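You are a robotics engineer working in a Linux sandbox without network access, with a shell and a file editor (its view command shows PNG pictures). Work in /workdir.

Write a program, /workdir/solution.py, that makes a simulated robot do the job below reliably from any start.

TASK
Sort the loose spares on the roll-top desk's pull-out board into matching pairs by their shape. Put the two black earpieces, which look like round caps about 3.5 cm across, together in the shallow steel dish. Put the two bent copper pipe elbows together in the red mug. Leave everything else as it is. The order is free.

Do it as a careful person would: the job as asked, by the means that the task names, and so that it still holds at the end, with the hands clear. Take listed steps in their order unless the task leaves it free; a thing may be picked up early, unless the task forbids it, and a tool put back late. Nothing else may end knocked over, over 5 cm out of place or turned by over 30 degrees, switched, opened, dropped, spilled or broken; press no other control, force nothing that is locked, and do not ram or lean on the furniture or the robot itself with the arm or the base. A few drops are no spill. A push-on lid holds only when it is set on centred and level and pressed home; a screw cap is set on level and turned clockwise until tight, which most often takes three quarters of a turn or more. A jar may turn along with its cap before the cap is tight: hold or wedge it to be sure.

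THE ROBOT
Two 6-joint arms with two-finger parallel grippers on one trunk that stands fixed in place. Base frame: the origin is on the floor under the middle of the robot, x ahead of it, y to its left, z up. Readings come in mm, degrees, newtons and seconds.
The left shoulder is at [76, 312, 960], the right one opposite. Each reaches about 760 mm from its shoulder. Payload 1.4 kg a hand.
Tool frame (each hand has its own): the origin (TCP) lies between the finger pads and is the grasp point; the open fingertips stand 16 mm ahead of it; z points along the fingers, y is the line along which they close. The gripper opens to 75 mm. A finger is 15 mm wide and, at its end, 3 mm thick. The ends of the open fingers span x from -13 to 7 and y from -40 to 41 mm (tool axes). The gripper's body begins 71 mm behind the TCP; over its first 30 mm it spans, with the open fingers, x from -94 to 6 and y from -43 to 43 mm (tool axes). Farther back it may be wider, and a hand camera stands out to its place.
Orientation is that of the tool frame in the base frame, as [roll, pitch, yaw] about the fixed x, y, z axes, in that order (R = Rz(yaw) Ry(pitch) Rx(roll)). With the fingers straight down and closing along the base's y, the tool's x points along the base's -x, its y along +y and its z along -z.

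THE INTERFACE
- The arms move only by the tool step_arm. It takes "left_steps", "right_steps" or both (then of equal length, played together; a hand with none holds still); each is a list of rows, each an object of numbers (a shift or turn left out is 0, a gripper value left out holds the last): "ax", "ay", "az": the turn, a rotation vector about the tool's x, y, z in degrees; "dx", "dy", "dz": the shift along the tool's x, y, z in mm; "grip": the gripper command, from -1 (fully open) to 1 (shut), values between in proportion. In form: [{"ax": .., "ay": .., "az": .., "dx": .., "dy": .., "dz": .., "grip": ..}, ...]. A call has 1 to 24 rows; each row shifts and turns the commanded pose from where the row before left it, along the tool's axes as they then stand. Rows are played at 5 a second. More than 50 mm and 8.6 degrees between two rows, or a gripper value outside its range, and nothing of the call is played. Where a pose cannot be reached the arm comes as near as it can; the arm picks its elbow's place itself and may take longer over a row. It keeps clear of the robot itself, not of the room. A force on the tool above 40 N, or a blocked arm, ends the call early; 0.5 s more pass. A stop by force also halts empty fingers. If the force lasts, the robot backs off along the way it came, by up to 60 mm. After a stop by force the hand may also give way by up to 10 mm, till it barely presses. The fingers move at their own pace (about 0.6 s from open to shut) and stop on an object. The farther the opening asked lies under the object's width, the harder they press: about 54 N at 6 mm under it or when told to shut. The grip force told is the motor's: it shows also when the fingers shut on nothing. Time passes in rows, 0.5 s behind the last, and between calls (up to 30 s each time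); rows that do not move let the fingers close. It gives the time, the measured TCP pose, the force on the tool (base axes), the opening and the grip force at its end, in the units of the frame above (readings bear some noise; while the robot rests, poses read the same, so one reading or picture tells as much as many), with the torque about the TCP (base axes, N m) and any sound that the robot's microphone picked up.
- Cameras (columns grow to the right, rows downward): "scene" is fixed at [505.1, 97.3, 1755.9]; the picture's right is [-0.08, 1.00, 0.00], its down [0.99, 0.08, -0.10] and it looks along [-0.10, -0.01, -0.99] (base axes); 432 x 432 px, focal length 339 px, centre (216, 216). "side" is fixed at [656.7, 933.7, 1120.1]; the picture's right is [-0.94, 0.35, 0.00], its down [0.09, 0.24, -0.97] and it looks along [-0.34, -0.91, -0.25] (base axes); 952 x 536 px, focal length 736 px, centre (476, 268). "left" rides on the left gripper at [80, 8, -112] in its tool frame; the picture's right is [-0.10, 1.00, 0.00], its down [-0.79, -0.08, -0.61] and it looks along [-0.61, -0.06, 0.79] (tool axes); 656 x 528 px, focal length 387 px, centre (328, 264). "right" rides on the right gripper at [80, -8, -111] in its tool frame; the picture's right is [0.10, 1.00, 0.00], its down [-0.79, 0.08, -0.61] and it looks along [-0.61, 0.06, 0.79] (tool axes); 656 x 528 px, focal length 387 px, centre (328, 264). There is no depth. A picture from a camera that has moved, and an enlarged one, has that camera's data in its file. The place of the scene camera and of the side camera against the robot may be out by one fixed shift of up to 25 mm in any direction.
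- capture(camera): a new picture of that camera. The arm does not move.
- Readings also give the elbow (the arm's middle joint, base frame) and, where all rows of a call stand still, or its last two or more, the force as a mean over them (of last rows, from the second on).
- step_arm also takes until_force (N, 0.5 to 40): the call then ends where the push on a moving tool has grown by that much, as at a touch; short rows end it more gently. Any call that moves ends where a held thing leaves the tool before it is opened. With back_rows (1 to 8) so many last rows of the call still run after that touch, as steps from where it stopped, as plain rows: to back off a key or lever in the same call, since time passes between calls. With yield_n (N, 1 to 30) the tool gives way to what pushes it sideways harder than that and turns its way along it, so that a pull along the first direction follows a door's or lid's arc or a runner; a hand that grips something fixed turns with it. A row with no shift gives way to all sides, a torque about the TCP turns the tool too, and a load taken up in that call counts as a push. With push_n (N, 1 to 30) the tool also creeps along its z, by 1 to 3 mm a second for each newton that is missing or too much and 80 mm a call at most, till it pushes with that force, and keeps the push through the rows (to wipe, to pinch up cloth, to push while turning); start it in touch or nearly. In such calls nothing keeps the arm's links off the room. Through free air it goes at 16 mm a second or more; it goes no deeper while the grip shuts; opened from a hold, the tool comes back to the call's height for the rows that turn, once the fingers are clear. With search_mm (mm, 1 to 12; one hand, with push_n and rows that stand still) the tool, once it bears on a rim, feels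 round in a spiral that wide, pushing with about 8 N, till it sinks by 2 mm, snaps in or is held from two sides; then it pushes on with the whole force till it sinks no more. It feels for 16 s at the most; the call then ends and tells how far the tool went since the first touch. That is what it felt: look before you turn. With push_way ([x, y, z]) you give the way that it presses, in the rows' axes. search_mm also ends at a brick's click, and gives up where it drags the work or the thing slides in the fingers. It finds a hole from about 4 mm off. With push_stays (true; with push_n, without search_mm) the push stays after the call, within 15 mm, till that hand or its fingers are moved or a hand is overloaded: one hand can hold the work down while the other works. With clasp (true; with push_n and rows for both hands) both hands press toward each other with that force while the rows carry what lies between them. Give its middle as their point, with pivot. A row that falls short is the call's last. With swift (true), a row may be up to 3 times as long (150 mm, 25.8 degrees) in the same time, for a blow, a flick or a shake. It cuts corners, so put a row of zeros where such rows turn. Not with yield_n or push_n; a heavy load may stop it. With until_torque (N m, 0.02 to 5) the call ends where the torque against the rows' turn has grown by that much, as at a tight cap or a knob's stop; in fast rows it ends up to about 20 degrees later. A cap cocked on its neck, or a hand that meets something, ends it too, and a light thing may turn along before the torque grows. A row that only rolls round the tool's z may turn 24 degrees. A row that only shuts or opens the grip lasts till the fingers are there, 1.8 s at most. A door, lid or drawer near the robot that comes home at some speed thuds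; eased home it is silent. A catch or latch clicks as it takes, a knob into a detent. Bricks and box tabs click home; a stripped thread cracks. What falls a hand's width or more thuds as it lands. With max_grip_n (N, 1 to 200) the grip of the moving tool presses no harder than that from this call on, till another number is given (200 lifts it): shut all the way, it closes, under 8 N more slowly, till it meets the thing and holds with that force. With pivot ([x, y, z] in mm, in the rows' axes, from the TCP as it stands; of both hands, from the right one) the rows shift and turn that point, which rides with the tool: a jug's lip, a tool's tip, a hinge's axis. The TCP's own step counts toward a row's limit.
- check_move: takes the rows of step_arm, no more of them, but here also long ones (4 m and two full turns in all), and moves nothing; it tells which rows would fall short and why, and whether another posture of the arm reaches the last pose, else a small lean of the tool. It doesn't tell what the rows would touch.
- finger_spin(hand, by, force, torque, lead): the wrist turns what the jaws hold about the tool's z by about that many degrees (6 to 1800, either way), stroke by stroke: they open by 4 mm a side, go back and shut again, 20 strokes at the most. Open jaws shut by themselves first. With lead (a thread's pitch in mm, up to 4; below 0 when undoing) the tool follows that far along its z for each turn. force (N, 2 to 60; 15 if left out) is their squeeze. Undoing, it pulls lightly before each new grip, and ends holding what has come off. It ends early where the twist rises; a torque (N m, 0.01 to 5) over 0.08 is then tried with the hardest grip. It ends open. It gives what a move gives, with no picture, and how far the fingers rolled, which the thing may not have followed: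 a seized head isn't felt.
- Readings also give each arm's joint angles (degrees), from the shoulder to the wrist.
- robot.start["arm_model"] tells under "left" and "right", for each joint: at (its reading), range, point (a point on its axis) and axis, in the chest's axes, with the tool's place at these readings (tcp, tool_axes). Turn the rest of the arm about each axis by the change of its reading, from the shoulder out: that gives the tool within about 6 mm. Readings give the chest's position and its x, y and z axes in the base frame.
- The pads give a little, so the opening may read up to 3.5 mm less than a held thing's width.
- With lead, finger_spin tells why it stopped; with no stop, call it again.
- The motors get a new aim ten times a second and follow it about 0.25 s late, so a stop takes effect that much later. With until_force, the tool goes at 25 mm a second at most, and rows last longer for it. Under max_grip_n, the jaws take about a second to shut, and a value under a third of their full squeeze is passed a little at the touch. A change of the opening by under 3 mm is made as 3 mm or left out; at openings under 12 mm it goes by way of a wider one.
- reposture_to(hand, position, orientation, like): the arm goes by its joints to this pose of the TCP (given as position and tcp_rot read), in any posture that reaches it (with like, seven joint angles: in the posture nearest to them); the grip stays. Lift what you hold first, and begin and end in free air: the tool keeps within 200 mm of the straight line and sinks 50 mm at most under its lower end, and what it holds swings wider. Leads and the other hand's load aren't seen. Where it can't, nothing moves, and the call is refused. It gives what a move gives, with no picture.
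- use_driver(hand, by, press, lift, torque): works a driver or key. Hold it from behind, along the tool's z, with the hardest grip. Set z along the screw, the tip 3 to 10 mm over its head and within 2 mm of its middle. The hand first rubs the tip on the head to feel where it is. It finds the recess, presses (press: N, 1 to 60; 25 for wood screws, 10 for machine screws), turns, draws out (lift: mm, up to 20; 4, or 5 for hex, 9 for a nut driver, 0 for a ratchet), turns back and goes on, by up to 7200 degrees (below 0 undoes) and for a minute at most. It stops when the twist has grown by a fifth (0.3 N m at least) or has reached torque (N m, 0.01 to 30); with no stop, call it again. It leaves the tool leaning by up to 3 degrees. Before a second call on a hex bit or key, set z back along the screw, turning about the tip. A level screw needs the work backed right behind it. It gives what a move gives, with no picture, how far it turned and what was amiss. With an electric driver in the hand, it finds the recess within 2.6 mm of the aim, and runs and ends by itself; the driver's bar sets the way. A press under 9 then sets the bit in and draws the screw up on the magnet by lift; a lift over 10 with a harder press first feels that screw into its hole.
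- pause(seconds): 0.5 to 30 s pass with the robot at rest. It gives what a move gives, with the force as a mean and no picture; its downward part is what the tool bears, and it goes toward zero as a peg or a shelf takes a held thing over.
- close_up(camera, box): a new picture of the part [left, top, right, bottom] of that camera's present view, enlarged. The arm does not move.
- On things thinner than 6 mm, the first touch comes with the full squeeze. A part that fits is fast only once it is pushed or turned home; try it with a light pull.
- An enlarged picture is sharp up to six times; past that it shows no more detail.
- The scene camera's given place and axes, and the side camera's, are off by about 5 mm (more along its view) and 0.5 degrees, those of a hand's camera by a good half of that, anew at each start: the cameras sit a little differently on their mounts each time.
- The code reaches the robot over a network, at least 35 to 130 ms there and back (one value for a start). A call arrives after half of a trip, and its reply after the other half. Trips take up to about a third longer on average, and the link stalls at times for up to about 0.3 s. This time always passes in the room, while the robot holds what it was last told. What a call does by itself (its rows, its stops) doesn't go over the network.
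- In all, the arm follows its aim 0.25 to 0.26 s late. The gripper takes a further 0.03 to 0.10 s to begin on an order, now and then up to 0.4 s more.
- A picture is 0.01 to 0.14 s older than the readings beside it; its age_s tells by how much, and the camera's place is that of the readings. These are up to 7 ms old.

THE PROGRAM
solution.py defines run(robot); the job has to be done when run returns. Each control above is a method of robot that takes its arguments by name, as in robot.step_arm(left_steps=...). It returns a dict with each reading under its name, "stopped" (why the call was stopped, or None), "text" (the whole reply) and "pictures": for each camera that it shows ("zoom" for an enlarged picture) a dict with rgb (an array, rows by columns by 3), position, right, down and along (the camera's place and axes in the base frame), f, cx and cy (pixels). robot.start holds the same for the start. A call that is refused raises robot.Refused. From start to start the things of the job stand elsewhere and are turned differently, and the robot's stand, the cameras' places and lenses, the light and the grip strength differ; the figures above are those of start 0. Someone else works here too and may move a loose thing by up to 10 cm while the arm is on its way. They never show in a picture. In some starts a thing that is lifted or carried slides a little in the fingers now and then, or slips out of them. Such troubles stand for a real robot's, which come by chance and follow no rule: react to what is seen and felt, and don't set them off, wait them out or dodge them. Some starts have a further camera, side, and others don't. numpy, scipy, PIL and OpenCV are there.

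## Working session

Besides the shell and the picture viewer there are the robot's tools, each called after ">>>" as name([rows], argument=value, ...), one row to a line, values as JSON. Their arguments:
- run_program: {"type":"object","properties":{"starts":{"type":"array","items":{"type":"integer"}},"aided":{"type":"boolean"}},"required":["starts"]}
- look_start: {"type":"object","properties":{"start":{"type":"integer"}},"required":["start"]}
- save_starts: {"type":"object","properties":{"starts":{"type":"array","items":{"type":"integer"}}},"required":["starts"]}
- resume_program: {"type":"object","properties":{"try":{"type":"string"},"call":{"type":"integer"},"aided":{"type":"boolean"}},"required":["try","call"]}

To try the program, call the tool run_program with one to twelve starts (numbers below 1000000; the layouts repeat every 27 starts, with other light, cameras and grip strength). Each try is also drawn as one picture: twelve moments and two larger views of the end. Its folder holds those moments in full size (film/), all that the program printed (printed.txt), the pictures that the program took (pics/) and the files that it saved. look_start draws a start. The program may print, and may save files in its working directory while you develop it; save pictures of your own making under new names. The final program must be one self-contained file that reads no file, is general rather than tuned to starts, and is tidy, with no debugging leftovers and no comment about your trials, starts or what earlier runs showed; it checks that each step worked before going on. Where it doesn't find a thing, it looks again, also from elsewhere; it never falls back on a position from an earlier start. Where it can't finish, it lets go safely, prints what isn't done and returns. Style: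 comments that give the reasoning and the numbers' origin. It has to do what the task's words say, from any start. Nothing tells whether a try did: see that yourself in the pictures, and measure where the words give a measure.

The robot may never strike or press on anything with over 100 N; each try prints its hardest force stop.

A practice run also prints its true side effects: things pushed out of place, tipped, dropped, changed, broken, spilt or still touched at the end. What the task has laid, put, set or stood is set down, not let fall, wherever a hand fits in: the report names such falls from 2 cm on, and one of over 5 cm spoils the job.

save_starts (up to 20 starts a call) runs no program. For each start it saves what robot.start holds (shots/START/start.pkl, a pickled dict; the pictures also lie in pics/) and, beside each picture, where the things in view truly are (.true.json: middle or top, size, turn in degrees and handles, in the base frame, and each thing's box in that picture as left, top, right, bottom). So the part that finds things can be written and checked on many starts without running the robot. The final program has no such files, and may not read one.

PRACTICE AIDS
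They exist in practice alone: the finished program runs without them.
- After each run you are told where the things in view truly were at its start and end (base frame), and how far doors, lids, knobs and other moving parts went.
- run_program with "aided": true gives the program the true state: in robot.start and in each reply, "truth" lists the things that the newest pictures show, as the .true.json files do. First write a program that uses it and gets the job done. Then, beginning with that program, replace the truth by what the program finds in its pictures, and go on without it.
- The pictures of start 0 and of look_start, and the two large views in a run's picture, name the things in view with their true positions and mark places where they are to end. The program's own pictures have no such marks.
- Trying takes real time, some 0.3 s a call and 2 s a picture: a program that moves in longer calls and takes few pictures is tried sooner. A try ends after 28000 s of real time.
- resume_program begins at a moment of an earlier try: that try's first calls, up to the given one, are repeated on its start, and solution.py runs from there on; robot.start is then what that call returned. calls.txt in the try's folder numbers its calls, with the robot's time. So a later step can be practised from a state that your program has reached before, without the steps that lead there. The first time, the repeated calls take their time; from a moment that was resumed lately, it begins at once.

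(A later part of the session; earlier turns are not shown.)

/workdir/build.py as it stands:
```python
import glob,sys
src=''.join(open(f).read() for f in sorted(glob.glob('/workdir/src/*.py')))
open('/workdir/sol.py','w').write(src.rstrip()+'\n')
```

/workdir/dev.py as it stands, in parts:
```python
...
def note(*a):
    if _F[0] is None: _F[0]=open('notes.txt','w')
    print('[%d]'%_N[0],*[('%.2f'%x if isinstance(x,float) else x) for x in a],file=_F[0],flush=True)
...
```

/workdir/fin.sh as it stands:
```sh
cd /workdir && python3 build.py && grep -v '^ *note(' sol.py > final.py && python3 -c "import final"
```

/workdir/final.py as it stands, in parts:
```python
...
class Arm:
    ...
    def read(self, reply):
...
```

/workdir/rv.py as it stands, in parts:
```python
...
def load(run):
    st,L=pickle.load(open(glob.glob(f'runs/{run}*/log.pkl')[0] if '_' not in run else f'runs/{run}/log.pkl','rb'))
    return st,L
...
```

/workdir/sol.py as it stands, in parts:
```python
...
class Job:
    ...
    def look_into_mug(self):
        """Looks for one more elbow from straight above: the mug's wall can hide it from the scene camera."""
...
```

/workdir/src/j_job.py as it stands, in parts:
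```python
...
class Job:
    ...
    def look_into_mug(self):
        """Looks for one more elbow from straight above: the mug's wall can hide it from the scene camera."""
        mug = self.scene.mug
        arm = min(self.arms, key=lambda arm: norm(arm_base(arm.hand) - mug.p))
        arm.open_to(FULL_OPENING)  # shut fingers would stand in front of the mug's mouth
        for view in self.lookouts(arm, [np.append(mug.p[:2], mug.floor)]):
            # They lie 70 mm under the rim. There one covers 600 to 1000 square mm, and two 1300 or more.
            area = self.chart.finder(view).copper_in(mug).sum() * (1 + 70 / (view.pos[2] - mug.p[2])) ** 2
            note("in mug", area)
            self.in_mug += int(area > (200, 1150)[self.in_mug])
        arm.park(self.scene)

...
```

>>> run_program(starts=[235,220,157,163])

```text
start 235: the program ran to its end; ended at 313 s after 133 calls; force stops 0; side effects: none; picture: runs/024_start235/film.png
truly, at the start (base frame, mm): earpiece middle [647.0, 170.0, 750.0], turned -150.0 degrees; steel parts dish middle [525.0, 32.0, 759.0], turned 180.0 degrees; earpiece middle [635.0, 127.0, 751.0], turned -150.0 degrees; copper elbow middle [529.0, 228.0, 744.0], turned 73.0 degrees; mug middle [495.0, -130.0, 783.0], turned -90.0 degrees; copper elbow middle [578.0, -113.0, 744.0], turned 180.0 degrees; black desk chair backrest middle [207.0, 655.0, 742.0], turned to -0.0 degrees (shut 0.0, open 18.0); work mat middle [570.0, 55.0, 736.0], turned -179.0 degrees
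truly, at the end (base frame, mm): earpiece middle [505.0, 18.0, 764.0], turned 162.0 degrees; steel parts dish middle [525.0, 32.0, 759.0], turned 180.0 degrees; earpiece middle [554.0, 35.0, 765.0], turned -150.0 degrees; copper elbow middle [502.0, -106.0, 774.0], turned 140.0 degrees; mug middle [495.0, -130.0, 783.0], turned -90.0 degrees; copper elbow middle [485.0, -118.0, 763.0], turned -143.0 degrees; black desk chair backrest middle [207.0, 655.0, 742.0], turned to -0.0 degrees (shut 0.0, open 18.0)
truly, parts that move: black desk chair backrest turns from 0 (shut) to 18 (open) degrees: -0 at the start, -0 to -0 on the way, -0 at the end; roll-top desk right writing board slides from 0 (shut) to 320 (open) mm: 300 at the start, 300 to 300 on the way, 300 at the end; roll-top desk right top drawer slides from 0 (shut) to 400 (open) mm: 0 at the start, 0 to 0 on the way, 0 at the end
Done: earpieces in the dish, elbows in the mug.

start 220: the program ran to its end; ended at 289 s after 132 calls; force stops 0; side effects: none; picture: runs/024_start220/film.png
truly, at the start (base frame, mm): earpiece middle [646.0, 120.0, 750.0], turned -150.0 degrees; steel parts dish middle [525.0, -18.0, 759.0], turned 180.0 degrees; earpiece middle [635.0, 77.0, 751.0], turned -150.0 degrees; copper elbow middle [553.0, 183.0, 744.0], turned -160.0 degrees; mug middle [495.0, -180.0, 783.0], turned -90.0 degrees; copper elbow middle [630.0, -167.0, 744.0], turned -50.0 degrees; black desk chair backrest middle [207.0, 605.0, 742.0], turned to -0.0 degrees (shut 0.0, open 18.0); work mat middle [570.0, 5.0, 736.0], turned -179.0 degrees
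truly, at the end (base frame, mm): earpiece middle [500.0, -32.0, 764.0], turned 157.0 degrees; steel parts dish middle [525.0, -18.0, 759.0], turned 180.0 degrees; earpiece middle [555.0, -14.0, 765.0], turned -151.0 degrees; copper elbow middle [489.0, -161.0, 753.0], turned -115.0 degrees; mug middle [495.0, -180.0, 783.0], turned -90.0 degrees; copper elbow middle [501.0, -158.0, 778.0], turned 150.0 degrees; black desk chair backrest middle [207.0, 605.0, 742.0], turned to -0.0 degrees (shut 0.0, open 18.0)
truly, parts that move: black desk chair backrest turns from 0 (shut) to 18 (open) degrees: -0 at the start, -0 to -0 on the way, -0 at the end; roll-top desk right writing board slides from 0 (shut) to 320 (open) mm: 300 at the start, 299.9 to 300 on the way, 299.9 at the end
Done: earpieces in the dish, elbows in the mug.

start 157: the program ran to its end; ended at 295 s after 138 calls; force stops 0; side effects: none; picture: runs/024_start157/film.png
truly, at the start (base frame, mm): earpiece middle [647.0, 220.0, 750.0], turned -150.0 degrees; steel parts dish middle [525.0, 82.0, 759.0], turned 180.0 degrees; earpiece middle [635.0, 177.0, 751.0], turned -150.0 degrees; copper elbow middle [531.0, 287.0, 744.0], turned -55.0 degrees; mug middle [495.0, -80.0, 783.0], turned -90.0 degrees; copper elbow middle [572.0, -70.0, 744.0], turned 175.0 degrees; case opener middle [560.0, 217.0, 747.0], turned 155.0 degrees; work mat middle [570.0, 105.0, 736.0], turned -179.0 degrees
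truly, at the end (base frame, mm): earpiece middle [528.0, 62.0, 764.0], turned 164.0 degrees; steel parts dish middle [526.0, 82.0, 759.0], turned 180.0 degrees; earpiece middle [538.0, 107.0, 765.0], turned -114.0 degrees; copper elbow middle [500.0, -65.0, 753.0], turned -119.0 degrees; mug middle [495.0, -80.0, 783.0], turned -90.0 degrees; copper elbow middle [488.0, -65.0, 771.0], turned 61.0 degrees; case opener middle [560.0, 217.0, 747.0], turned 155.0 degrees
truly, parts that move: roll-top desk right writing board slides from 0 (shut) to 320 (open) mm: 300 at the start, 299.9 to 300 on the way, 300 at the end
Done: earpieces in the dish, elbows in the mug.

start 163: the program ran to its end; ended at 278 s after 131 calls; force stops 0; side effects: none; picture: runs/024_start163/film.png
truly, at the start (base frame, mm): earpiece middle [597.0, 220.0, 750.0], turned -150.0 degrees; steel parts dish middle [475.0, 82.0, 759.0], turned 180.0 degrees; earpiece middle [585.0, 177.0, 751.0], turned -150.0 degrees; copper elbow middle [503.0, 283.0, 744.0], turned -160.0 degrees; mug middle [445.0, -80.0, 783.0], turned -90.0 degrees; copper elbow middle [580.0, -67.0, 744.0], turned -50.0 degrees; black desk chair backrest middle [157.0, 705.0, 742.0], turned to -0.0 degrees (shut 0.0, open 18.0); work mat middle [520.0, 105.0, 736.0], turned -179.0 degrees
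truly, at the end (base frame, mm): earpiece middle [484.0, 61.0, 764.0], turned -175.0 degrees; steel parts dish middle [475.0, 82.0, 759.0], turned 180.0 degrees; earpiece middle [462.0, 105.0, 765.0], turned -90.0 degrees; copper elbow middle [455.0, -62.0, 763.0], turned -170.0 degrees; mug middle [445.0, -80.0, 783.0], turned -90.0 degrees; copper elbow middle [433.0, -69.0, 791.0], turned 66.0 degrees; case opener middle [510.0, 217.0, 747.0], turned 155.0 degrees
truly, parts that move: black desk chair backrest turns from 0 (shut) to 18 (open) degrees: -0 at the start, -0 to -0 on the way, -0 at the end; roll-top desk right writing board slides from 0 (shut) to 320 (open) mm: 300 at the start, 300 to 300 on the way, 300 at the end; roll-top desk right top drawer slides from 0 (shut) to 400 (open) mm: 0 at the start, 0 to 0 on the way, 0 at the end
Trying again: the copper elbow has slid in the fingers.
Done: earpieces in the dish, elbows in the mug.
```

```bash
cd /workdir && grep -H "in mug" runs/0[12]*/notes.txt; grep -l CRASH runs/024*/notes.txt
# practice-only build that takes the look after every elbow and logs the area, leaving the count alone
cat sol.py dev.py > solution.py; cat >> solution.py <<'E'
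_sur3=Job.survey
def _sur4(s):
    elbow=isinstance(s.handled,Elbow);_sur3(s)
    if elbow:
        keep=s.in_mug;note('forced look, counted so far',keep);s.in_mug=min(keep,1);s.look_into_mug();s.in_mug=keep
Job.survey=_sur4
E
python3 -c "import solution"
```

```text
runs/014_start15/notes.txt:[39] in mug 7.03
runs/014_start23/notes.txt:[76] in mug 1493.20
runs/015_start0/notes.txt:[68] in mug 0.00
runs/015_start14/notes.txt:[44] in mug 0.00
runs/015_start15/notes.txt:[60] in mug 8.75
runs/015_start16/notes.txt:[40] in mug 11.10
runs/015_start16/notes.txt:[64] in mug 12.92
runs/015_start2/notes.txt:[102] in mug 843.28
runs/015_start22/notes.txt:[60] in mug 5.35
runs/015_start26/notes.txt:[82] in mug 773.83
runs/016_start21/notes.txt:[38] in mug 10.84
runs/016_start26/notes.txt:[39] in mug 1.81
runs/021_start157/notes.txt:[46] in mug 875.79
runs/021_start163/notes.txt:[72] in mug 1691.85
runs/024_start235/notes.txt:[80] in mug 1515.38
```

>>> run_program(starts=[235,230,234,236,237,239])

```text
start 235: the program ran to its end; ended at 362 s after 146 calls; force stops 0; side effects: none; picture: runs/025_start235/film.png
truly, at the start (base frame, mm): earpiece middle [647.0, 170.0, 750.0], turned -150.0 degrees; steel parts dish middle [525.0, 32.0, 759.0], turned 180.0 degrees; earpiece middle [635.0, 127.0, 751.0], turned -150.0 degrees; copper elbow middle [529.0, 228.0, 744.0], turned 73.0 degrees; mug middle [495.0, -130.0, 783.0], turned -90.0 degrees; copper elbow middle [578.0, -113.0, 744.0], turned 180.0 degrees; black desk chair backrest middle [207.0, 655.0, 742.0], turned to -0.0 degrees (shut 0.0, open 18.0); work mat middle [570.0, 55.0, 736.0], turned -179.0 degrees
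truly, at the end (base frame, mm): earpiece middle [543.0, 9.0, 764.0], turned -146.0 degrees; steel parts dish middle [525.0, 32.0, 759.0], turned 180.0 degrees; earpiece middle [523.0, 61.0, 765.0], turned -106.0 degrees; copper elbow middle [495.0, -109.0, 763.0], turned 91.0 degrees; mug middle [495.0, -130.0, 783.0], turned -90.0 degrees; copper elbow middle [490.0, -128.0, 762.0], turned -15.0 degrees; black desk chair backrest middle [207.0, 655.0, 742.0], turned to -0.0 degrees (shut 0.0, open 18.0)
truly, parts that move: black desk chair backrest turns from 0 (shut) to 18 (open) degrees: -0 at the start, -0 to -0 on the way, -0 at the end; roll-top desk right writing board slides from 0 (shut) to 320 (open) mm: 300 at the start, 300 to 300.1 on the way, 300.1 at the end; roll-top desk right top drawer slides from 0 (shut) to 400 (open) mm: 0 at the start, 0 to 0 on the way, 0 at the end
Done: earpieces in the dish, elbows in the mug.

start 230: the program ran to its end; ended at 312 s after 138 calls; force stops 0; side effects: none; picture: runs/025_start230/film.png
truly, at the start (base frame, mm): earpiece middle [696.0, 170.0, 750.0], turned -150.0 degrees; steel parts dish middle [575.0, 32.0, 759.0], turned 180.0 degrees; earpiece middle [685.0, 127.0, 751.0], turned -150.0 degrees; copper elbow middle [474.0, 186.0, 744.0], turned -67.0 degrees; mug middle [505.0, -127.0, 783.0], turned -95.0 degrees; copper elbow middle [655.0, -116.0, 744.0], turned 158.0 degrees; case opener middle [610.0, 167.0, 747.0], turned 155.0 degrees; work mat middle [620.0, 55.0, 736.0], turned -179.0 degrees
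truly, at the end (base frame, mm): earpiece middle [559.0, 12.0, 764.0], turned 111.0 degrees; steel parts dish middle [576.0, 32.0, 759.0], turned 180.0 degrees; earpiece middle [596.0, 54.0, 765.0], turned -102.0 degrees; copper elbow middle [503.0, -120.0, 763.0], turned -132.0 degrees; mug middle [505.0, -127.0, 783.0], turned -95.0 degrees; copper elbow middle [496.0, -95.0, 777.0], turned -37.0 degrees; black desk chair backrest middle [257.0, 655.0, 742.0], turned to -0.0 degrees (shut 0.0, open 18.0)
truly, parts that move: black desk chair backrest turns from 0 (shut) to 18 (open) degrees: -0 at the start, -0 to -0 on the way, -0 at the end; roll-top desk right writing board slides from 0 (shut) to 320 (open) mm: 300 at the start, 299.6 to 300 on the way, 299.6 at the end
Done: earpieces in the dish, elbows in the mug.

start 234: the program ran to its end; ended at 307 s after 137 calls; force stops 0; side effects: none; picture: runs/025_start234/film.png
truly, at the start (base frame, mm): earpiece middle [647.0, 220.0, 750.0], turned -150.0 degrees; steel parts dish middle [525.0, 82.0, 759.0], turned 180.0 degrees; earpiece middle [635.0, 177.0, 751.0], turned -150.0 degrees; copper elbow middle [553.0, 283.0, 744.0], turned -160.0 degrees; mug middle [495.0, -80.0, 783.0], turned -90.0 degrees; copper elbow middle [630.0, -67.0, 744.0], turned -50.0 degrees; case opener middle [560.0, 217.0, 747.0], turned 155.0 degrees; work mat middle [570.0, 105.0, 736.0], turned -179.0 degrees; wristwatch middle [638.0, 306.0, 741.0], turned -140.0 degrees
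truly, at the end (base frame, mm): earpiece middle [517.0, 110.0, 764.0], turned -76.0 degrees; steel parts dish middle [526.0, 82.0, 759.0], turned 180.0 degrees; earpiece middle [536.0, 59.0, 765.0], turned -153.0 degrees; copper elbow middle [500.0, -62.0, 753.0], turned -53.0 degrees; mug middle [495.0, -80.0, 783.0], turned -90.0 degrees; copper elbow middle [500.0, -64.0, 771.0], turned -116.0 degrees; case opener middle [560.0, 217.0, 747.0], turned 155.0 degrees
truly, parts that move: roll-top desk right writing board slides from 0 (shut) to 320 (open) mm: 300 at the start, 299.9 to 300 on the way, 299.9 at the end
Trying again: the copper elbow has slid in the fingers.
Done: earpieces in the dish, elbows in the mug.

start 236: the program ran to its end; ended at 290 s after 143 calls; force stops 0; side effects: none; picture: runs/025_start236/film.png
truly, at the start (base frame, mm): earpiece middle [696.0, 120.0, 750.0], turned -150.0 degrees; steel parts dish middle [575.0, -18.0, 759.0], turned 180.0 degrees; earpiece middle [685.0, 77.0, 751.0], turned -150.0 degrees; copper elbow middle [558.0, 198.0, 744.0], turned -47.0 degrees; mug middle [551.0, -173.0, 784.0], turned -176.0 degrees; copper elbow middle [693.0, -179.0, 744.0], turned -93.0 degrees; case opener middle [610.0, 117.0, 747.0], turned 155.0 degrees
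truly, at the end (base frame, mm): earpiece middle [588.0, 9.0, 764.0], turned -117.0 degrees; steel parts dish middle [575.0, -18.0, 759.0], turned 180.0 degrees; earpiece middle [579.0, -44.0, 765.0], turned -163.0 degrees; copper elbow middle [570.0, -177.0, 752.0], turned -169.0 degrees; mug middle [552.0, -173.0, 784.0], turned -175.0 degrees; copper elbow middle [570.0, -180.0, 770.0], turned 175.0 degrees; black desk chair backrest middle [257.0, 605.0, 742.0], turned to -0.0 degrees (shut 0.0, open 18.0)
truly, parts that move: black desk chair backrest turns from 0 (shut) to 18 (open) degrees: -0 at the start, -0 to -0 on the way, -0 at the end; roll-top desk right writing board slides from 0 (shut) to 320 (open) mm: 300 at the start, 299.9 to 300 on the way, 299.9 at the end
Done: earpieces in the dish, elbows in the mug.

start 237: the program ran to its end; ended at 276 s after 130 calls; force stops 0; side effects: none; picture: runs/025_start237/film.png
truly, at the start (base frame, mm): earpiece middle [596.0, 220.0, 750.0], turned -150.0 degrees; steel parts dish middle [475.0, 83.0, 759.0], turned 180.0 degrees; earpiece middle [585.0, 177.0, 751.0], turned -150.0 degrees; copper elbow middle [422.0, 299.0, 744.0], turned 88.0 degrees; mug middle [445.0, -79.0, 783.0], turned -90.0 degrees; copper elbow middle [527.0, -74.0, 744.0], turned -161.0 degrees; case opener middle [510.0, 217.0, 747.0], turned 155.0 degrees; work mat middle [520.0, 105.0, 736.0], turned -179.0 degrees; wristwatch middle [588.0, 307.0, 741.0], turned -140.0 degrees; link tool middle [613.0, 111.0, 744.0], turned 180.0 degrees; roll-top desk right writing board middle [588.0, 93.0, 725.0], slid to 300.0 (shut 0.0, open 320.0)
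truly, at the end (base frame, mm): earpiece middle [493.0, 105.0, 764.0], turned -56.0 degrees; steel parts dish middle [475.0, 83.0, 759.0], turned 180.0 degrees; earpiece middle [483.0, 55.0, 765.0], turned 167.0 degrees; copper elbow middle [439.0, -60.0, 753.0], turned 148.0 degrees; mug middle [445.0, -80.0, 783.0], turned -90.0 degrees; copper elbow middle [439.0, -64.0, 781.0], turned -36.0 degrees; case opener middle [510.0, 217.0, 747.0], turned 155.0 degrees
truly, parts that move: roll-top desk right writing board slides from 0 (shut) to 320 (open) mm: 300 at the start, 300 to 300.1 on the way, 300 at the end
Done: earpieces in the dish, elbows in the mug.

start 239: the program ran to its end; ended at 309 s after 135 calls; force stops 0; side effects: none; picture: runs/025_start239/film.png
truly, at the start (base frame, mm): earpiece middle [647.0, 170.0, 750.0], turned -150.0 degrees; steel parts dish middle [525.0, 32.0, 759.0], turned 180.0 degrees; earpiece middle [635.0, 127.0, 751.0], turned -150.0 degrees; copper elbow middle [536.0, 229.0, 744.0], turned 70.0 degrees; mug middle [471.0, -96.0, 785.0], turned 180.0 degrees; copper elbow middle [598.0, -150.0, 744.0], turned 71.0 degrees; case opener middle [560.0, 167.0, 747.0], turned 155.0 degrees; work mat middle [570.0, 55.0, 736.0], turned -179.0 degrees
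truly, at the end (base frame, mm): earpiece middle [507.0, 15.0, 764.0], turned 149.0 degrees; steel parts dish middle [525.0, 32.0, 759.0], turned 180.0 degrees; earpiece middle [553.0, 38.0, 765.0], turned -147.0 degrees; copper elbow middle [494.0, -97.0, 754.0], turned 110.0 degrees; mug middle [471.0, -97.0, 785.0], turned 180.0 degrees; copper elbow middle [498.0, -106.0, 771.0], turned 171.0 degrees; black desk chair backrest middle [207.0, 655.0, 742.0], turned to -0.0 degrees (shut 0.0, open 18.0)
truly, parts that move: black desk chair backrest turns from 0 (shut) to 18 (open) degrees: -0 at the start, -0 to -0 on the way, -0 at the end; roll-top desk right writing board slides from 0 (shut) to 320 (open) mm: 300 at the start, 299.8 to 300 on the way, 299.9 at the end
Done: earpieces in the dish, elbows in the mug.
```

```bash
cd /workdir && sh fin.sh && cp final.py solution.py && grep -H "in mug\|forced look\|CRASH" runs/025*/notes.txt; python3 - <<'E'
import pickle,glob,cv2,numpy as np,re
tiles=[]
for d in sorted(glob.glob('runs/025_*')):
    st,L=pickle.load(open(d+'/log.pkl','rb'))
    calls=[l for l in L if l[0] not in('look','nudge','follow','scene')]
    for m in re.finditer(r'\[(\d+)\] in mug (\S+)',open(d+'/notes.txt').read()):
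        c=calls[int(m[1])-1];im=cv2.imdecode(list(c[2]['pictures'].values())[0]['rgb'],1)[...,::-1]
        im=np.ascontiguousarray(cv2.resize(im[20:380,128:528],(360,324)));cv2.putText(im,d[14:]+' '+m[2],(4,18),0,0.6,(0,255,255),2);tiles.append(im)
while len(tiles)%4: tiles.append(np.zeros_like(tiles[0]))
cv2.imwrite('v/a.png',np.vstack([np.hstack(tiles[i:i+4]) for i in range(0,len(tiles),4)]))
E
```

```text
runs/025_start230/notes.txt:[45] forced look, counted so far 1
runs/025_start230/notes.txt:[48] in mug 689.53
runs/025_start230/notes.txt:[75] forced look, counted so far 2
runs/025_start230/notes.txt:[78] in mug 1589.65
runs/025_start234/notes.txt:[45] forced look, counted so far 1
runs/025_start234/notes.txt:[49] in mug 858.24
runs/025_start234/notes.txt:[78] forced look, counted so far 2
runs/025_start234/notes.txt:[81] in mug 1409.54
runs/025_start235/notes.txt:[46] forced look, counted so far 1
runs/025_start235/notes.txt:[49] in mug 706.99
runs/025_start235/notes.txt:[82] forced look, counted so far 2
runs/025_start235/notes.txt:[85] in mug 1494.51
runs/025_start236/notes.txt:[44] forced look, counted so far 1
runs/025_start236/notes.txt:[47] in mug 903.38
runs/025_start236/notes.txt:[80] forced look, counted so far 2
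runs/025_start236/notes.txt:[83] in mug 1232.22
runs/025_start237/notes.txt:[41] forced look, counted so far 1
runs/025_start237/notes.txt:[44] in mug 889.07
runs/025_start237/notes.txt:[71] forced look, counted so far 2
runs/025_start237/notes.txt:[74] in mug 1339.56
runs/025_start239/notes.txt:[42] forced look, counted so far 1
runs/025_start239/notes.txt:[46] in mug 909.41
runs/025_start239/notes.txt:[73] forced look, counted so far 2
runs/025_start239/notes.txt:[76] in mug 1551.29
```

View /workdir/v/a.png

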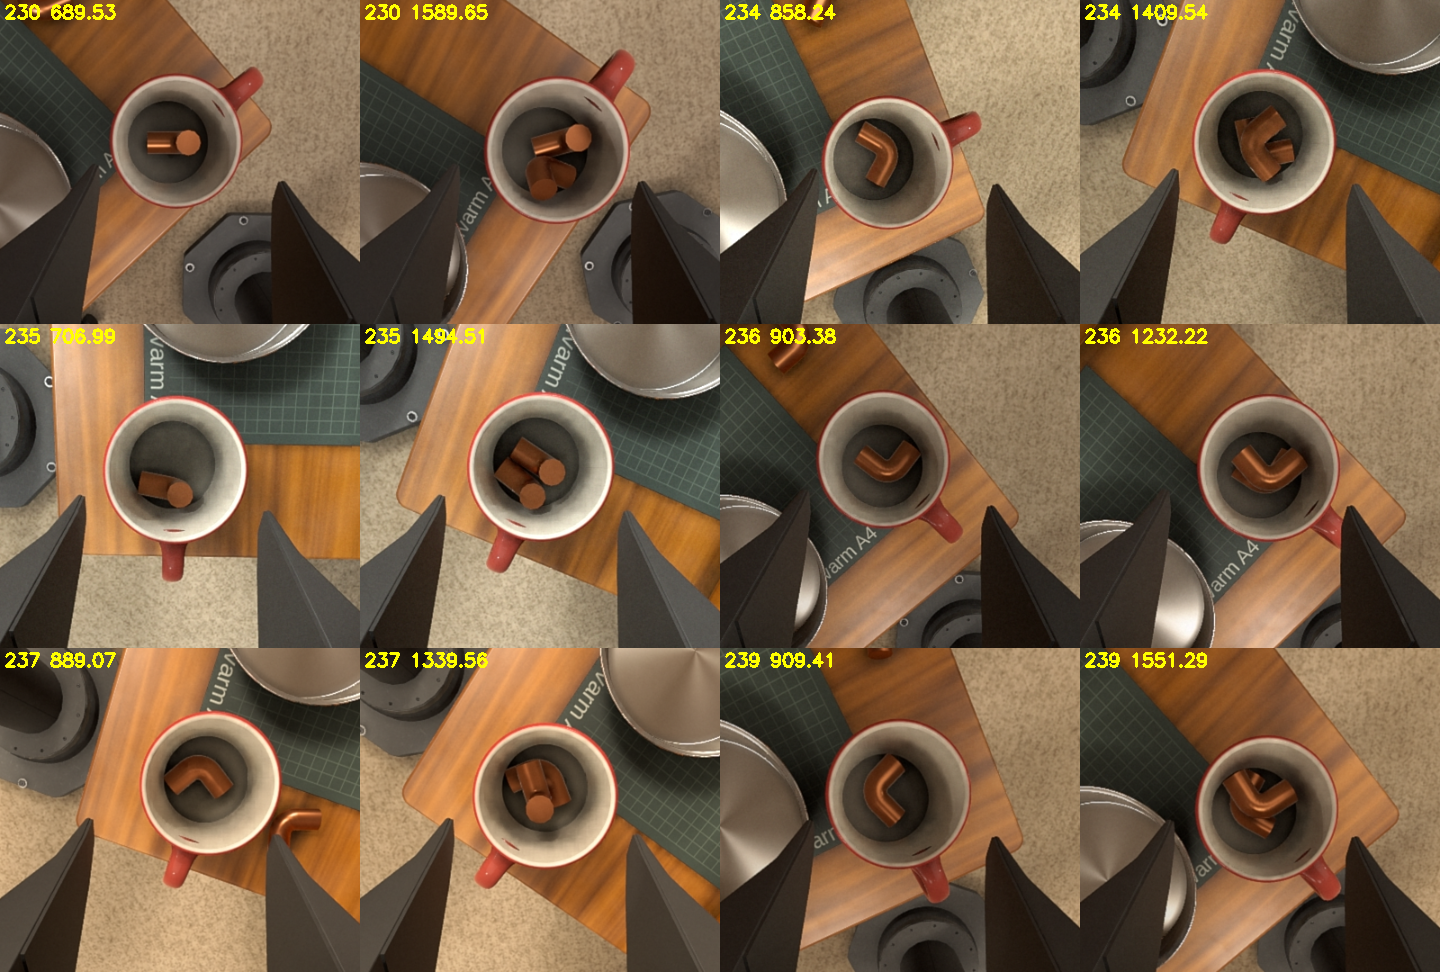

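```bash
cd /workdir && sed -i 's/and two 1300 or more\./and two 1200 or more./; s/(200, 1150)\[self.in_mug\]/(200, 1100)[self.in_mug]/' src/j_job.py && sh fin.sh && cp final.py solution.py && diff final_023.py solution.py; grep -cE "note\(|truth|pickle|imwrite|[^_.]open\(" solution.py; awk 'length>120' solution.py | wc -l
```

```text
1637a1638
>         arm.open_to(FULL_OPENING)  # shut fingers would stand in front of the mug's mouth
1639c1640
<             # They lie 70 mm under the rim. There one covers 600 to 1000 square mm, and two 1300 or more.
---
>             # They lie 70 mm under the rim. There one covers 600 to 1000 square mm, and two 1200 or more.
1641c1642
<             self.in_mug += int(area > (200, 1150)[self.in_mug])
---
>             self.in_mug += int(area > (200, 1100)[self.in_mug])
0
0
```

>>> run_program(starts=[240,241,242,243,244,245,246,247,248,249,250,251])

```text
start 240: the program ran to its end; ended at 339 s after 142 calls; force stops 0; side effects: none; picture: runs/026_start240/film.png
truly, at the start (base frame, mm): earpiece middle [647.0, 170.0, 750.0], turned -150.0 degrees; steel parts dish middle [525.0, 32.0, 759.0], turned 180.0 degrees; earpiece middle [635.0, 127.0, 751.0], turned -150.0 degrees; copper elbow middle [517.0, 253.0, 744.0], turned 20.0 degrees; mug middle [514.0, -134.0, 783.0], turned -84.0 degrees; copper elbow middle [641.0, -144.0, 744.0], turned 102.0 degrees; black desk chair backrest middle [207.0, 655.0, 742.0], turned to -0.0 degrees (shut 0.0, open 18.0)
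truly, at the end (base frame, mm): earpiece middle [514.0, 7.0, 764.0], turned 153.0 degrees; steel parts dish middle [525.0, 32.0, 759.0], turned 180.0 degrees; earpiece middle [516.0, 57.0, 765.0], turned -123.0 degrees; copper elbow middle [522.0, -119.0, 752.0], turned -145.0 degrees; mug middle [514.0, -134.0, 783.0], turned -84.0 degrees; copper elbow middle [509.0, -100.0, 772.0], turned -128.0 degrees; black desk chair backrest middle [207.0, 655.0, 742.0], turned to -0.0 degrees (shut 0.0, open 18.0)
truly, parts that move: black desk chair backrest turns from 0 (shut) to 18 (open) degrees: -0 at the start, -0 to -0 on the way, -0 at the end; roll-top desk right writing board slides from 0 (shut) to 320 (open) mm: 300 at the start, 299.9 to 300 on the way, 299.9 at the end; roll-top desk right top drawer slides from 0 (shut) to 400 (open) mm: 0 at the start, 0 to 0 on the way, 0 at the end
Trying again: the copper elbow has slid in the fingers.
Done: earpieces in the dish, elbows in the mug.

start 241: the program ran to its end; ended at 296 s after 129 calls; force stops 0; side effects: none; picture: runs/026_start241/film.png
truly, at the start (base frame, mm): earpiece middle [647.0, 170.0, 750.0], turned -150.0 degrees; steel parts dish middle [525.0, 32.0, 759.0], turned 180.0 degrees; earpiece middle [635.0, 127.0, 751.0], turned -150.0 degrees; copper elbow middle [490.0, 244.0, 744.0], turned -39.0 degrees; mug middle [464.0, -124.0, 783.0], turned -87.0 degrees; copper elbow middle [631.0, -136.0, 744.0], turned -60.0 degrees; case opener middle [560.0, 167.0, 747.0], turned 155.0 degrees; work mat middle [570.0, 55.0, 736.0], turned -179.0 degrees
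truly, at the end (base frame, mm): earpiece middle [542.0, 12.0, 764.0], turned -150.0 degrees; steel parts dish middle [526.0, 32.0, 759.0], turned 180.0 degrees; earpiece middle [496.0, 39.0, 765.0], turned -67.0 degrees; copper elbow middle [452.0, -93.0, 764.0], turned -136.0 degrees; mug middle [464.0, -124.0, 783.0], turned -87.0 degrees; copper elbow middle [460.0, -114.0, 763.0], turned -124.0 degrees; black desk chair backrest middle [207.0, 655.0, 742.0], turned to -0.0 degrees (shut 0.0, open 18.0)
truly, parts that move: black desk chair backrest turns from 0 (shut) to 18 (open) degrees: -0 at the start, -0 to -0 on the way, -0 at the end; roll-top desk right writing board slides from 0 (shut) to 320 (open) mm: 300 at the start, 299.9 to 300 on the way, 299.9 at the end; roll-top desk right top drawer slides from 0 (shut) to 400 (open) mm: 0 at the start, 0 to 0 on the way, 0 at the end
Done: earpieces in the dish, elbows in the mug.

start 242: the program ran to its end; ended at 295 s after 139 calls; force stops 0; side effects: none; picture: runs/026_start242/film.png
truly, at the start (base frame, mm): earpiece middle [747.0, 170.0, 750.0], turned -150.0 degrees; steel parts dish middle [625.0, 32.0, 759.0], turned 180.0 degrees; earpiece middle [735.0, 127.0, 751.0], turned -150.0 degrees; copper elbow middle [631.0, 245.0, 744.0], turned -103.0 degrees; mug middle [562.0, -125.0, 783.0], turned -78.0 degrees; copper elbow middle [747.0, -137.0, 744.0], turned 25.0 degrees
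truly, at the end (base frame, mm): earpiece middle [625.0, 60.0, 764.0], turned -104.0 degrees; steel parts dish middle [626.0, 32.0, 759.0], turned 180.0 degrees; earpiece middle [656.0, 30.0, 765.0], turned -166.0 degrees; copper elbow middle [547.0, -111.0, 763.0], turned -124.0 degrees; mug middle [562.0, -126.0, 783.0], turned -78.0 degrees; copper elbow middle [571.0, -97.0, 781.0], turned -173.0 degrees; black desk chair backrest middle [307.0, 655.0, 742.0], turned to -0.0 degrees (shut 0.0, open 18.0)
truly, parts that move: black desk chair backrest turns from 0 (shut) to 18 (open) degrees: -0 at the start, -0 to -0 on the way, -0 at the end; roll-top desk right writing board slides from 0 (shut) to 320 (open) mm: 300 at the start, 299.9 to 300 on the way, 299.9 at the end; roll-top desk right top drawer slides from 0 (shut) to 400 (open) mm: 0 at the start, 0 to 0 on the way, 0 at the end
Done: earpieces in the dish, elbows in the mug.

start 243: the program ran to its end; ended at 328 s after 136 calls; force stops 0; side effects: none; picture: runs/026_start243/film.png
truly, at the start (base frame, mm): earpiece middle [646.0, 170.0, 750.0], turned -150.0 degrees; steel parts dish middle [525.0, 33.0, 759.0], turned -180.0 degrees; earpiece middle [635.0, 127.0, 751.0], turned -150.0 degrees; copper elbow middle [520.0, 233.0, 744.0], turned -28.0 degrees; mug middle [441.0, -114.0, 783.0], turned -168.0 degrees; copper elbow middle [652.0, -160.0, 744.0], turned 179.0 degrees; black desk chair backrest middle [207.0, 655.0, 742.0], turned to -0.0 degrees (shut 0.0, open 18.0); work mat middle [570.0, 55.0, 736.0], turned -179.0 degrees
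truly, at the end (base frame, mm): earpiece middle [502.0, 22.0, 764.0], turned -82.0 degrees; steel parts dish middle [526.0, 32.0, 759.0], turned 180.0 degrees; earpiece middle [554.0, 29.0, 765.0], turned -87.0 degrees; copper elbow middle [455.0, -110.0, 752.0], turned -104.0 degrees; mug middle [442.0, -114.0, 783.0], turned -168.0 degrees; copper elbow middle [459.0, -108.0, 771.0], turned -41.0 degrees; black desk chair backrest middle [207.0, 655.0, 742.0], turned to -0.0 degrees (shut 0.0, open 18.0)
truly, parts that move: black desk chair backrest turns from 0 (shut) to 18 (open) degrees: -0 at the start, -0 to -0 on the way, -0 at the end; roll-top desk right writing board slides from 0 (shut) to 320 (open) mm: 300 at the start, 299.9 to 300 on the way, 299.9 at the end
Done: earpieces in the dish, elbows in the mug.

start 244: the program ran to its end; ended at 337 s after 144 calls; force stops 0; side effects: none; picture: runs/026_start244/film.png
truly, at the start (base frame, mm): earpiece middle [597.0, 220.0, 750.0], turned -150.0 degrees; steel parts dish middle [475.0, 82.0, 759.0], turned 180.0 degrees; earpiece middle [585.0, 177.0, 751.0], turned -150.0 degrees; copper elbow middle [503.0, 283.0, 744.0], turned -160.0 degrees; mug middle [445.0, -80.0, 783.0], turned -90.0 degrees; copper elbow middle [580.0, -67.0, 744.0], turned -50.0 degrees; black desk chair backrest middle [157.0, 705.0, 742.0], turned to -0.0 degrees (shut 0.0, open 18.0); work mat middle [520.0, 105.0, 736.0], turned -179.0 degrees
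truly, at the end (base frame, mm): earpiece middle [476.0, 53.0, 764.0], turned -178.0 degrees; steel parts dish middle [475.0, 82.0, 759.0], turned 180.0 degrees; earpiece middle [474.0, 110.0, 765.0], turned -83.0 degrees; copper elbow middle [439.0, -62.0, 753.0], turned 179.0 degrees; mug middle [445.0, -80.0, 783.0], turned -90.0 degrees; copper elbow middle [445.0, -60.0, 771.0], turned -14.0 degrees; case opener middle [510.0, 217.0, 747.0], turned 155.0 degrees
truly, parts that move: black desk chair backrest turns from 0 (shut) to 18 (open) degrees: -0 at the start, -0 to -0 on the way, -0 at the end; roll-top desk right writing board slides from 0 (shut) to 320 (open) mm: 300 at the start, 300 to 300 on the way, 300 at the end
Trying again: the copper elbow is not where it was.
Done: earpieces in the dish, elbows in the mug.

start 245: the program ran to its end; ended at 316 s after 132 calls; force stops 0; side effects: none; picture: runs/026_start245/film.png
truly, at the start (base frame, mm): earpiece middle [646.0, 170.0, 750.0], turned -150.0 degrees; steel parts dish middle [525.0, 33.0, 759.0], turned 180.0 degrees; earpiece middle [635.0, 127.0, 751.0], turned -150.0 degrees; copper elbow middle [513.0, 251.0, 744.0], turned -66.0 degrees; mug middle [470.0, -126.0, 783.0], turned -110.0 degrees; copper elbow middle [632.0, -151.0, 744.0], turned 71.0 degrees; case opener middle [560.0, 167.0, 747.0], turned 155.0 degrees; work mat middle [570.0, 55.0, 736.0], turned -179.0 degrees
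truly, at the end (base frame, mm): earpiece middle [515.0, 59.0, 764.0], turned -68.0 degrees; steel parts dish middle [526.0, 33.0, 759.0], turned 180.0 degrees; earpiece middle [553.0, 20.0, 765.0], turned -111.0 degrees; copper elbow middle [480.0, -110.0, 753.0], turned -106.0 degrees; mug middle [470.0, -126.0, 783.0], turned -110.0 degrees; copper elbow middle [479.0, -110.0, 771.0], turned 142.0 degrees; black desk chair backrest middle [207.0, 655.0, 742.0], turned to -0.0 degrees (shut 0.0, open 18.0)
truly, parts that move: black desk chair backrest turns from 0 (shut) to 18 (open) degrees: -0 at the start, -0 to -0 on the way, -0 at the end; roll-top desk right writing board slides from 0 (shut) to 320 (open) mm: 300 at the start, 299.8 to 300 on the way, 299.8 at the end
Done: earpieces in the dish, elbows in the mug.

start 246: the program ran to its end; ended at 302 s after 134 calls; force stops 0; side effects: none; picture: runs/026_start246/film.png
truly, at the start (base frame, mm): earpiece middle [696.0, 120.0, 750.0], turned -150.0 degrees; steel parts dish middle [575.0, -17.0, 759.0], turned -180.0 degrees; earpiece middle [685.0, 77.0, 751.0], turned -150.0 degrees; copper elbow middle [540.0, 176.0, 744.0], turned -95.0 degrees; mug middle [498.0, -170.0, 783.0], turned -102.0 degrees; copper elbow middle [625.0, -175.0, 744.0], turned 155.0 degrees; case opener middle [610.0, 117.0, 747.0], turned 155.0 degrees
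truly, at the end (base frame, mm): earpiece middle [586.0, 10.0, 764.0], turned -104.0 degrees; steel parts dish middle [575.0, -18.0, 759.0], turned -180.0 degrees; earpiece middle [574.0, -48.0, 765.0], turned -141.0 degrees; copper elbow middle [498.0, -161.0, 752.0], turned 118.0 degrees; mug middle [498.0, -170.0, 783.0], turned -102.0 degrees; copper elbow middle [499.0, -151.0, 771.0], turned 31.0 degrees; black desk chair backrest middle [257.0, 605.0, 742.0], turned to -0.0 degrees (shut 0.0, open 18.0)
truly, parts that move: black desk chair backrest turns from 0 (shut) to 18 (open) degrees: -0 at the start, -0 to -0 on the way, -0 at the end; roll-top desk right writing board slides from 0 (shut) to 320 (open) mm: 300 at the start, 300 to 300 on the way, 300 at the end
Done: earpieces in the dish, elbows in the mug.

start 247: the program ran to its end; ended at 324 s after 133 calls; force stops 0; side effects: none; picture: runs/026_start247/film.png
truly, at the start (base frame, mm): earpiece middle [646.0, 120.0, 750.0], turned -150.0 degrees; steel parts dish middle [525.0, -17.0, 759.0], turned 180.0 degrees; earpiece middle [635.0, 77.0, 751.0], turned -150.0 degrees; copper elbow middle [553.0, 184.0, 744.0], turned -160.0 degrees; mug middle [495.0, -179.0, 783.0], turned -90.0 degrees; copper elbow middle [630.0, -166.0, 744.0], turned -50.0 degrees; case opener middle [560.0, 117.0, 747.0], turned 155.0 degrees; work mat middle [570.0, 5.0, 736.0], turned -179.0 degrees; wristwatch middle [638.0, 207.0, 741.0], turned -140.0 degrees
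truly, at the end (base frame, mm): earpiece middle [546.0, -1.0, 764.0], turned -85.0 degrees; steel parts dish middle [525.0, -18.0, 759.0], turned -180.0 degrees; earpiece middle [516.0, -44.0, 765.0], turned -173.0 degrees; copper elbow middle [490.0, -154.0, 753.0], turned -143.0 degrees; mug middle [495.0, -180.0, 783.0], turned -90.0 degrees; copper elbow middle [507.0, -162.0, 772.0], turned 63.0 degrees; black desk chair backrest middle [207.0, 605.0, 742.0], turned to -0.0 degrees (shut 0.0, open 18.0)
truly, parts that move: black desk chair backrest turns from 0 (shut) to 18 (open) degrees: -0 at the start, -0 to -0 on the way, -0 at the end; roll-top desk right writing board slides from 0 (shut) to 320 (open) mm: 300 at the start, 299.9 to 300 on the way, 299.9 at the end
Done: earpieces in the dish, elbows in the mug.

start 248: the program ran to its end; ended at 275 s after 124 calls; force stops 0; side effects: none; picture: runs/026_start248/film.png
truly, at the start (base frame, mm): earpiece middle [597.0, 220.0, 750.0], turned -150.0 degrees; steel parts dish middle [475.0, 82.0, 759.0], turned 180.0 degrees; earpiece middle [585.0, 177.0, 751.0], turned -150.0 degrees; copper elbow middle [503.0, 283.0, 744.0], turned -160.0 degrees; mug middle [445.0, -80.0, 783.0], turned -90.0 degrees; copper elbow middle [580.0, -67.0, 744.0], turned -50.0 degrees; case opener middle [510.0, 217.0, 747.0], turned 155.0 degrees; work mat middle [520.0, 105.0, 736.0], turned -179.0 degrees; wristwatch middle [588.0, 306.0, 741.0], turned -140.0 degrees; link tool middle [613.0, 110.0, 744.0], turned 180.0 degrees; roll-top desk right writing board middle [588.0, 92.0, 725.0], slid to 300.0 (shut 0.0, open 320.0)
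truly, at the end (base frame, mm): earpiece middle [504.0, 73.0, 764.0], turned -99.0 degrees; steel parts dish middle [476.0, 82.0, 759.0], turned 180.0 degrees; earpiece middle [453.0, 99.0, 765.0], turned -115.0 degrees; copper elbow middle [445.0, -57.0, 753.0], turned 106.0 degrees; mug middle [445.0, -80.0, 783.0], turned -90.0 degrees; copper elbow middle [446.0, -56.0, 771.0], turned 25.0 degrees; case opener middle [511.0, 217.0, 747.0], turned 155.0 degrees
truly, parts that move: roll-top desk right writing board slides from 0 (shut) to 320 (open) mm: 300 at the start, 299.8 to 300 on the way, 299.8 at the end
Done: earpieces in the dish, elbows in the mug.

start 249: the program ran to its end; ended at 293 s after 130 calls; force stops 0; side effects: none; picture: runs/026_start249/film.png
truly, at the start (base frame, mm): earpiece middle [647.0, 170.0, 750.0], turned -150.0 degrees; steel parts dish middle [525.0, 32.0, 759.0], turned 180.0 degrees; earpiece middle [635.0, 127.0, 751.0], turned -150.0 degrees; copper elbow middle [427.0, 218.0, 744.0], turned -32.0 degrees; mug middle [488.0, -136.0, 783.0], turned -129.0 degrees; copper elbow middle [626.0, -154.0, 744.0], turned -136.0 degrees; black desk chair backrest middle [207.0, 655.0, 742.0], turned to -0.0 degrees (shut 0.0, open 18.0)
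truly, at the end (base frame, mm): earpiece middle [518.0, 10.0, 764.0], turned 142.0 degrees; steel parts dish middle [525.0, 32.0, 759.0], turned 180.0 degrees; earpiece middle [553.0, 44.0, 765.0], turned -55.0 degrees; copper elbow middle [497.0, -122.0, 752.0], turned -112.0 degrees; mug middle [488.0, -137.0, 783.0], turned -129.0 degrees; copper elbow middle [494.0, -127.0, 770.0], turned 139.0 degrees; black desk chair backrest middle [207.0, 655.0, 742.0], turned to -0.0 degrees (shut 0.0, open 18.0)
truly, parts that move: black desk chair backrest turns from 0 (shut) to 18 (open) degrees: -0 at the start, -0 to -0 on the way, -0 at the end; roll-top desk right writing board slides from 0 (shut) to 320 (open) mm: 300 at the start, 300 to 300 on the way, 300 at the end
Done: earpieces in the dish, elbows in the mug.

start 250: the program ran to its end; ended at 333 s after 152 calls; force stops 0; side effects: none; picture: runs/026_start250/film.png
truly, at the start (base frame, mm): earpiece middle [696.0, 170.0, 750.0], turned -150.0 degrees; steel parts dish middle [575.0, 33.0, 759.0], turned 180.0 degrees; earpiece middle [685.0, 127.0, 751.0], turned -150.0 degrees; copper elbow middle [498.0, 238.0, 744.0], turned 53.0 degrees; mug middle [545.0, -129.0, 783.0], turned -90.0 degrees; copper elbow middle [695.0, -110.0, 744.0], turned -45.0 degrees; case opener middle [610.0, 167.0, 747.0], turned 155.0 degrees; work mat middle [620.0, 55.0, 736.0], turned -179.0 degrees
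truly, at the end (base frame, mm): earpiece middle [553.0, 14.0, 764.0], turned -180.0 degrees; steel parts dish middle [575.0, 32.0, 759.0], turned 180.0 degrees; earpiece middle [603.0, 32.0, 765.0], turned -150.0 degrees; copper elbow middle [546.0, -110.0, 753.0], turned 128.0 degrees; mug middle [545.0, -130.0, 783.0], turned -90.0 degrees; copper elbow middle [531.0, -119.0, 770.0], turned -20.0 degrees; black desk chair backrest middle [257.0, 655.0, 742.0], turned to -0.0 degrees (shut 0.0, open 18.0)
truly, parts that move: black desk chair backrest turns from 0 (shut) to 18 (open) degrees: -0 at the start, -0 to -0 on the way, -0 at the end; roll-top desk right writing board slides from 0 (shut) to 320 (open) mm: 300 at the start, 299.9 to 300 on the way, 299.9 at the end; roll-top desk right top drawer slides from 0 (shut) to 400 (open) mm: 0 at the start, 0 to 0 on the way, 0 at the end
Trying again: the copper elbow slipped out.
Done: earpieces in the dish, elbows in the mug.

start 251: the program ran to its end; ended at 343 s after 148 calls; force stops 0; side effects: none; picture: runs/026_start251/film.png
truly, at the start (base frame, mm): earpiece middle [647.0, 220.0, 750.0], turned -150.0 degrees; steel parts dish middle [525.0, 82.0, 759.0], turned 180.0 degrees; earpiece middle [635.0, 177.0, 751.0], turned -150.0 degrees; copper elbow middle [553.0, 283.0, 744.0], turned -160.0 degrees; mug middle [495.0, -80.0, 783.0], turned -90.0 degrees; copper elbow middle [630.0, -67.0, 744.0], turned -50.0 degrees; case opener middle [560.0, 217.0, 747.0], turned 155.0 degrees; work mat middle [570.0, 105.0, 736.0], turned -179.0 degrees; wristwatch middle [638.0, 306.0, 741.0], turned -140.0 degrees
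truly, at the end (base frame, mm): earpiece middle [544.0, 60.0, 764.0], turned -173.0 degrees; steel parts dish middle [526.0, 82.0, 759.0], turned 180.0 degrees; earpiece middle [502.0, 99.0, 765.0], turned -54.0 degrees; copper elbow middle [502.0, -59.0, 753.0], turned -78.0 degrees; mug middle [495.0, -80.0, 783.0], turned -90.0 degrees; copper elbow middle [491.0, -64.0, 771.0], turned -123.0 degrees; case opener middle [560.0, 217.0, 747.0], turned 155.0 degrees
truly, parts that move: roll-top desk right writing board slides from 0 (shut) to 320 (open) mm: 300 at the start, 299.9 to 300 on the way, 299.9 at the end
Trying again: the copper elbow is not where it was.
Done: earpieces in the dish, elbows in the mug.
```

```bash
cd /workdir && cmp solution.py runs/026_start250/solution.py && echo same && python3 - <<'E'
import glob,cv2,numpy as np
t=[]
for d in sorted(glob.glob('runs/026_*')):
    im=cv2.resize(cv2.imread(sorted(glob.glob(d+'/film/*.png'))[-1]),(400,400));cv2.putText(im,d[14:],(4,22),0,0.8,(0,255,255),2);t.append(im)
cv2.imwrite('v/a.png',np.vstack([np.hstack(t[i:i+4]) for i in range(0,12,4)]))
fs=[f for f in sorted(glob.glob('runs/026_start250/pics/*.png')) if ('left' in f or 'right' in f or 'scene' in f) and '/000' not in f][:24]
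t=[]
for f in fs:
    im=cv2.resize(cv2.imread(f),(300,242));cv2.putText(im,f.split('/')[-1],(4,16),0,0.5,(0,255,255),1);t.append(im)
while len(t)%6: t.append(np.zeros_like(t[0]))
cv2.imwrite('v/b.png',np.vstack([np.hstack(t[i:i+6]) for i in range(0,len(t),6)]))
E
```

```text
same
```

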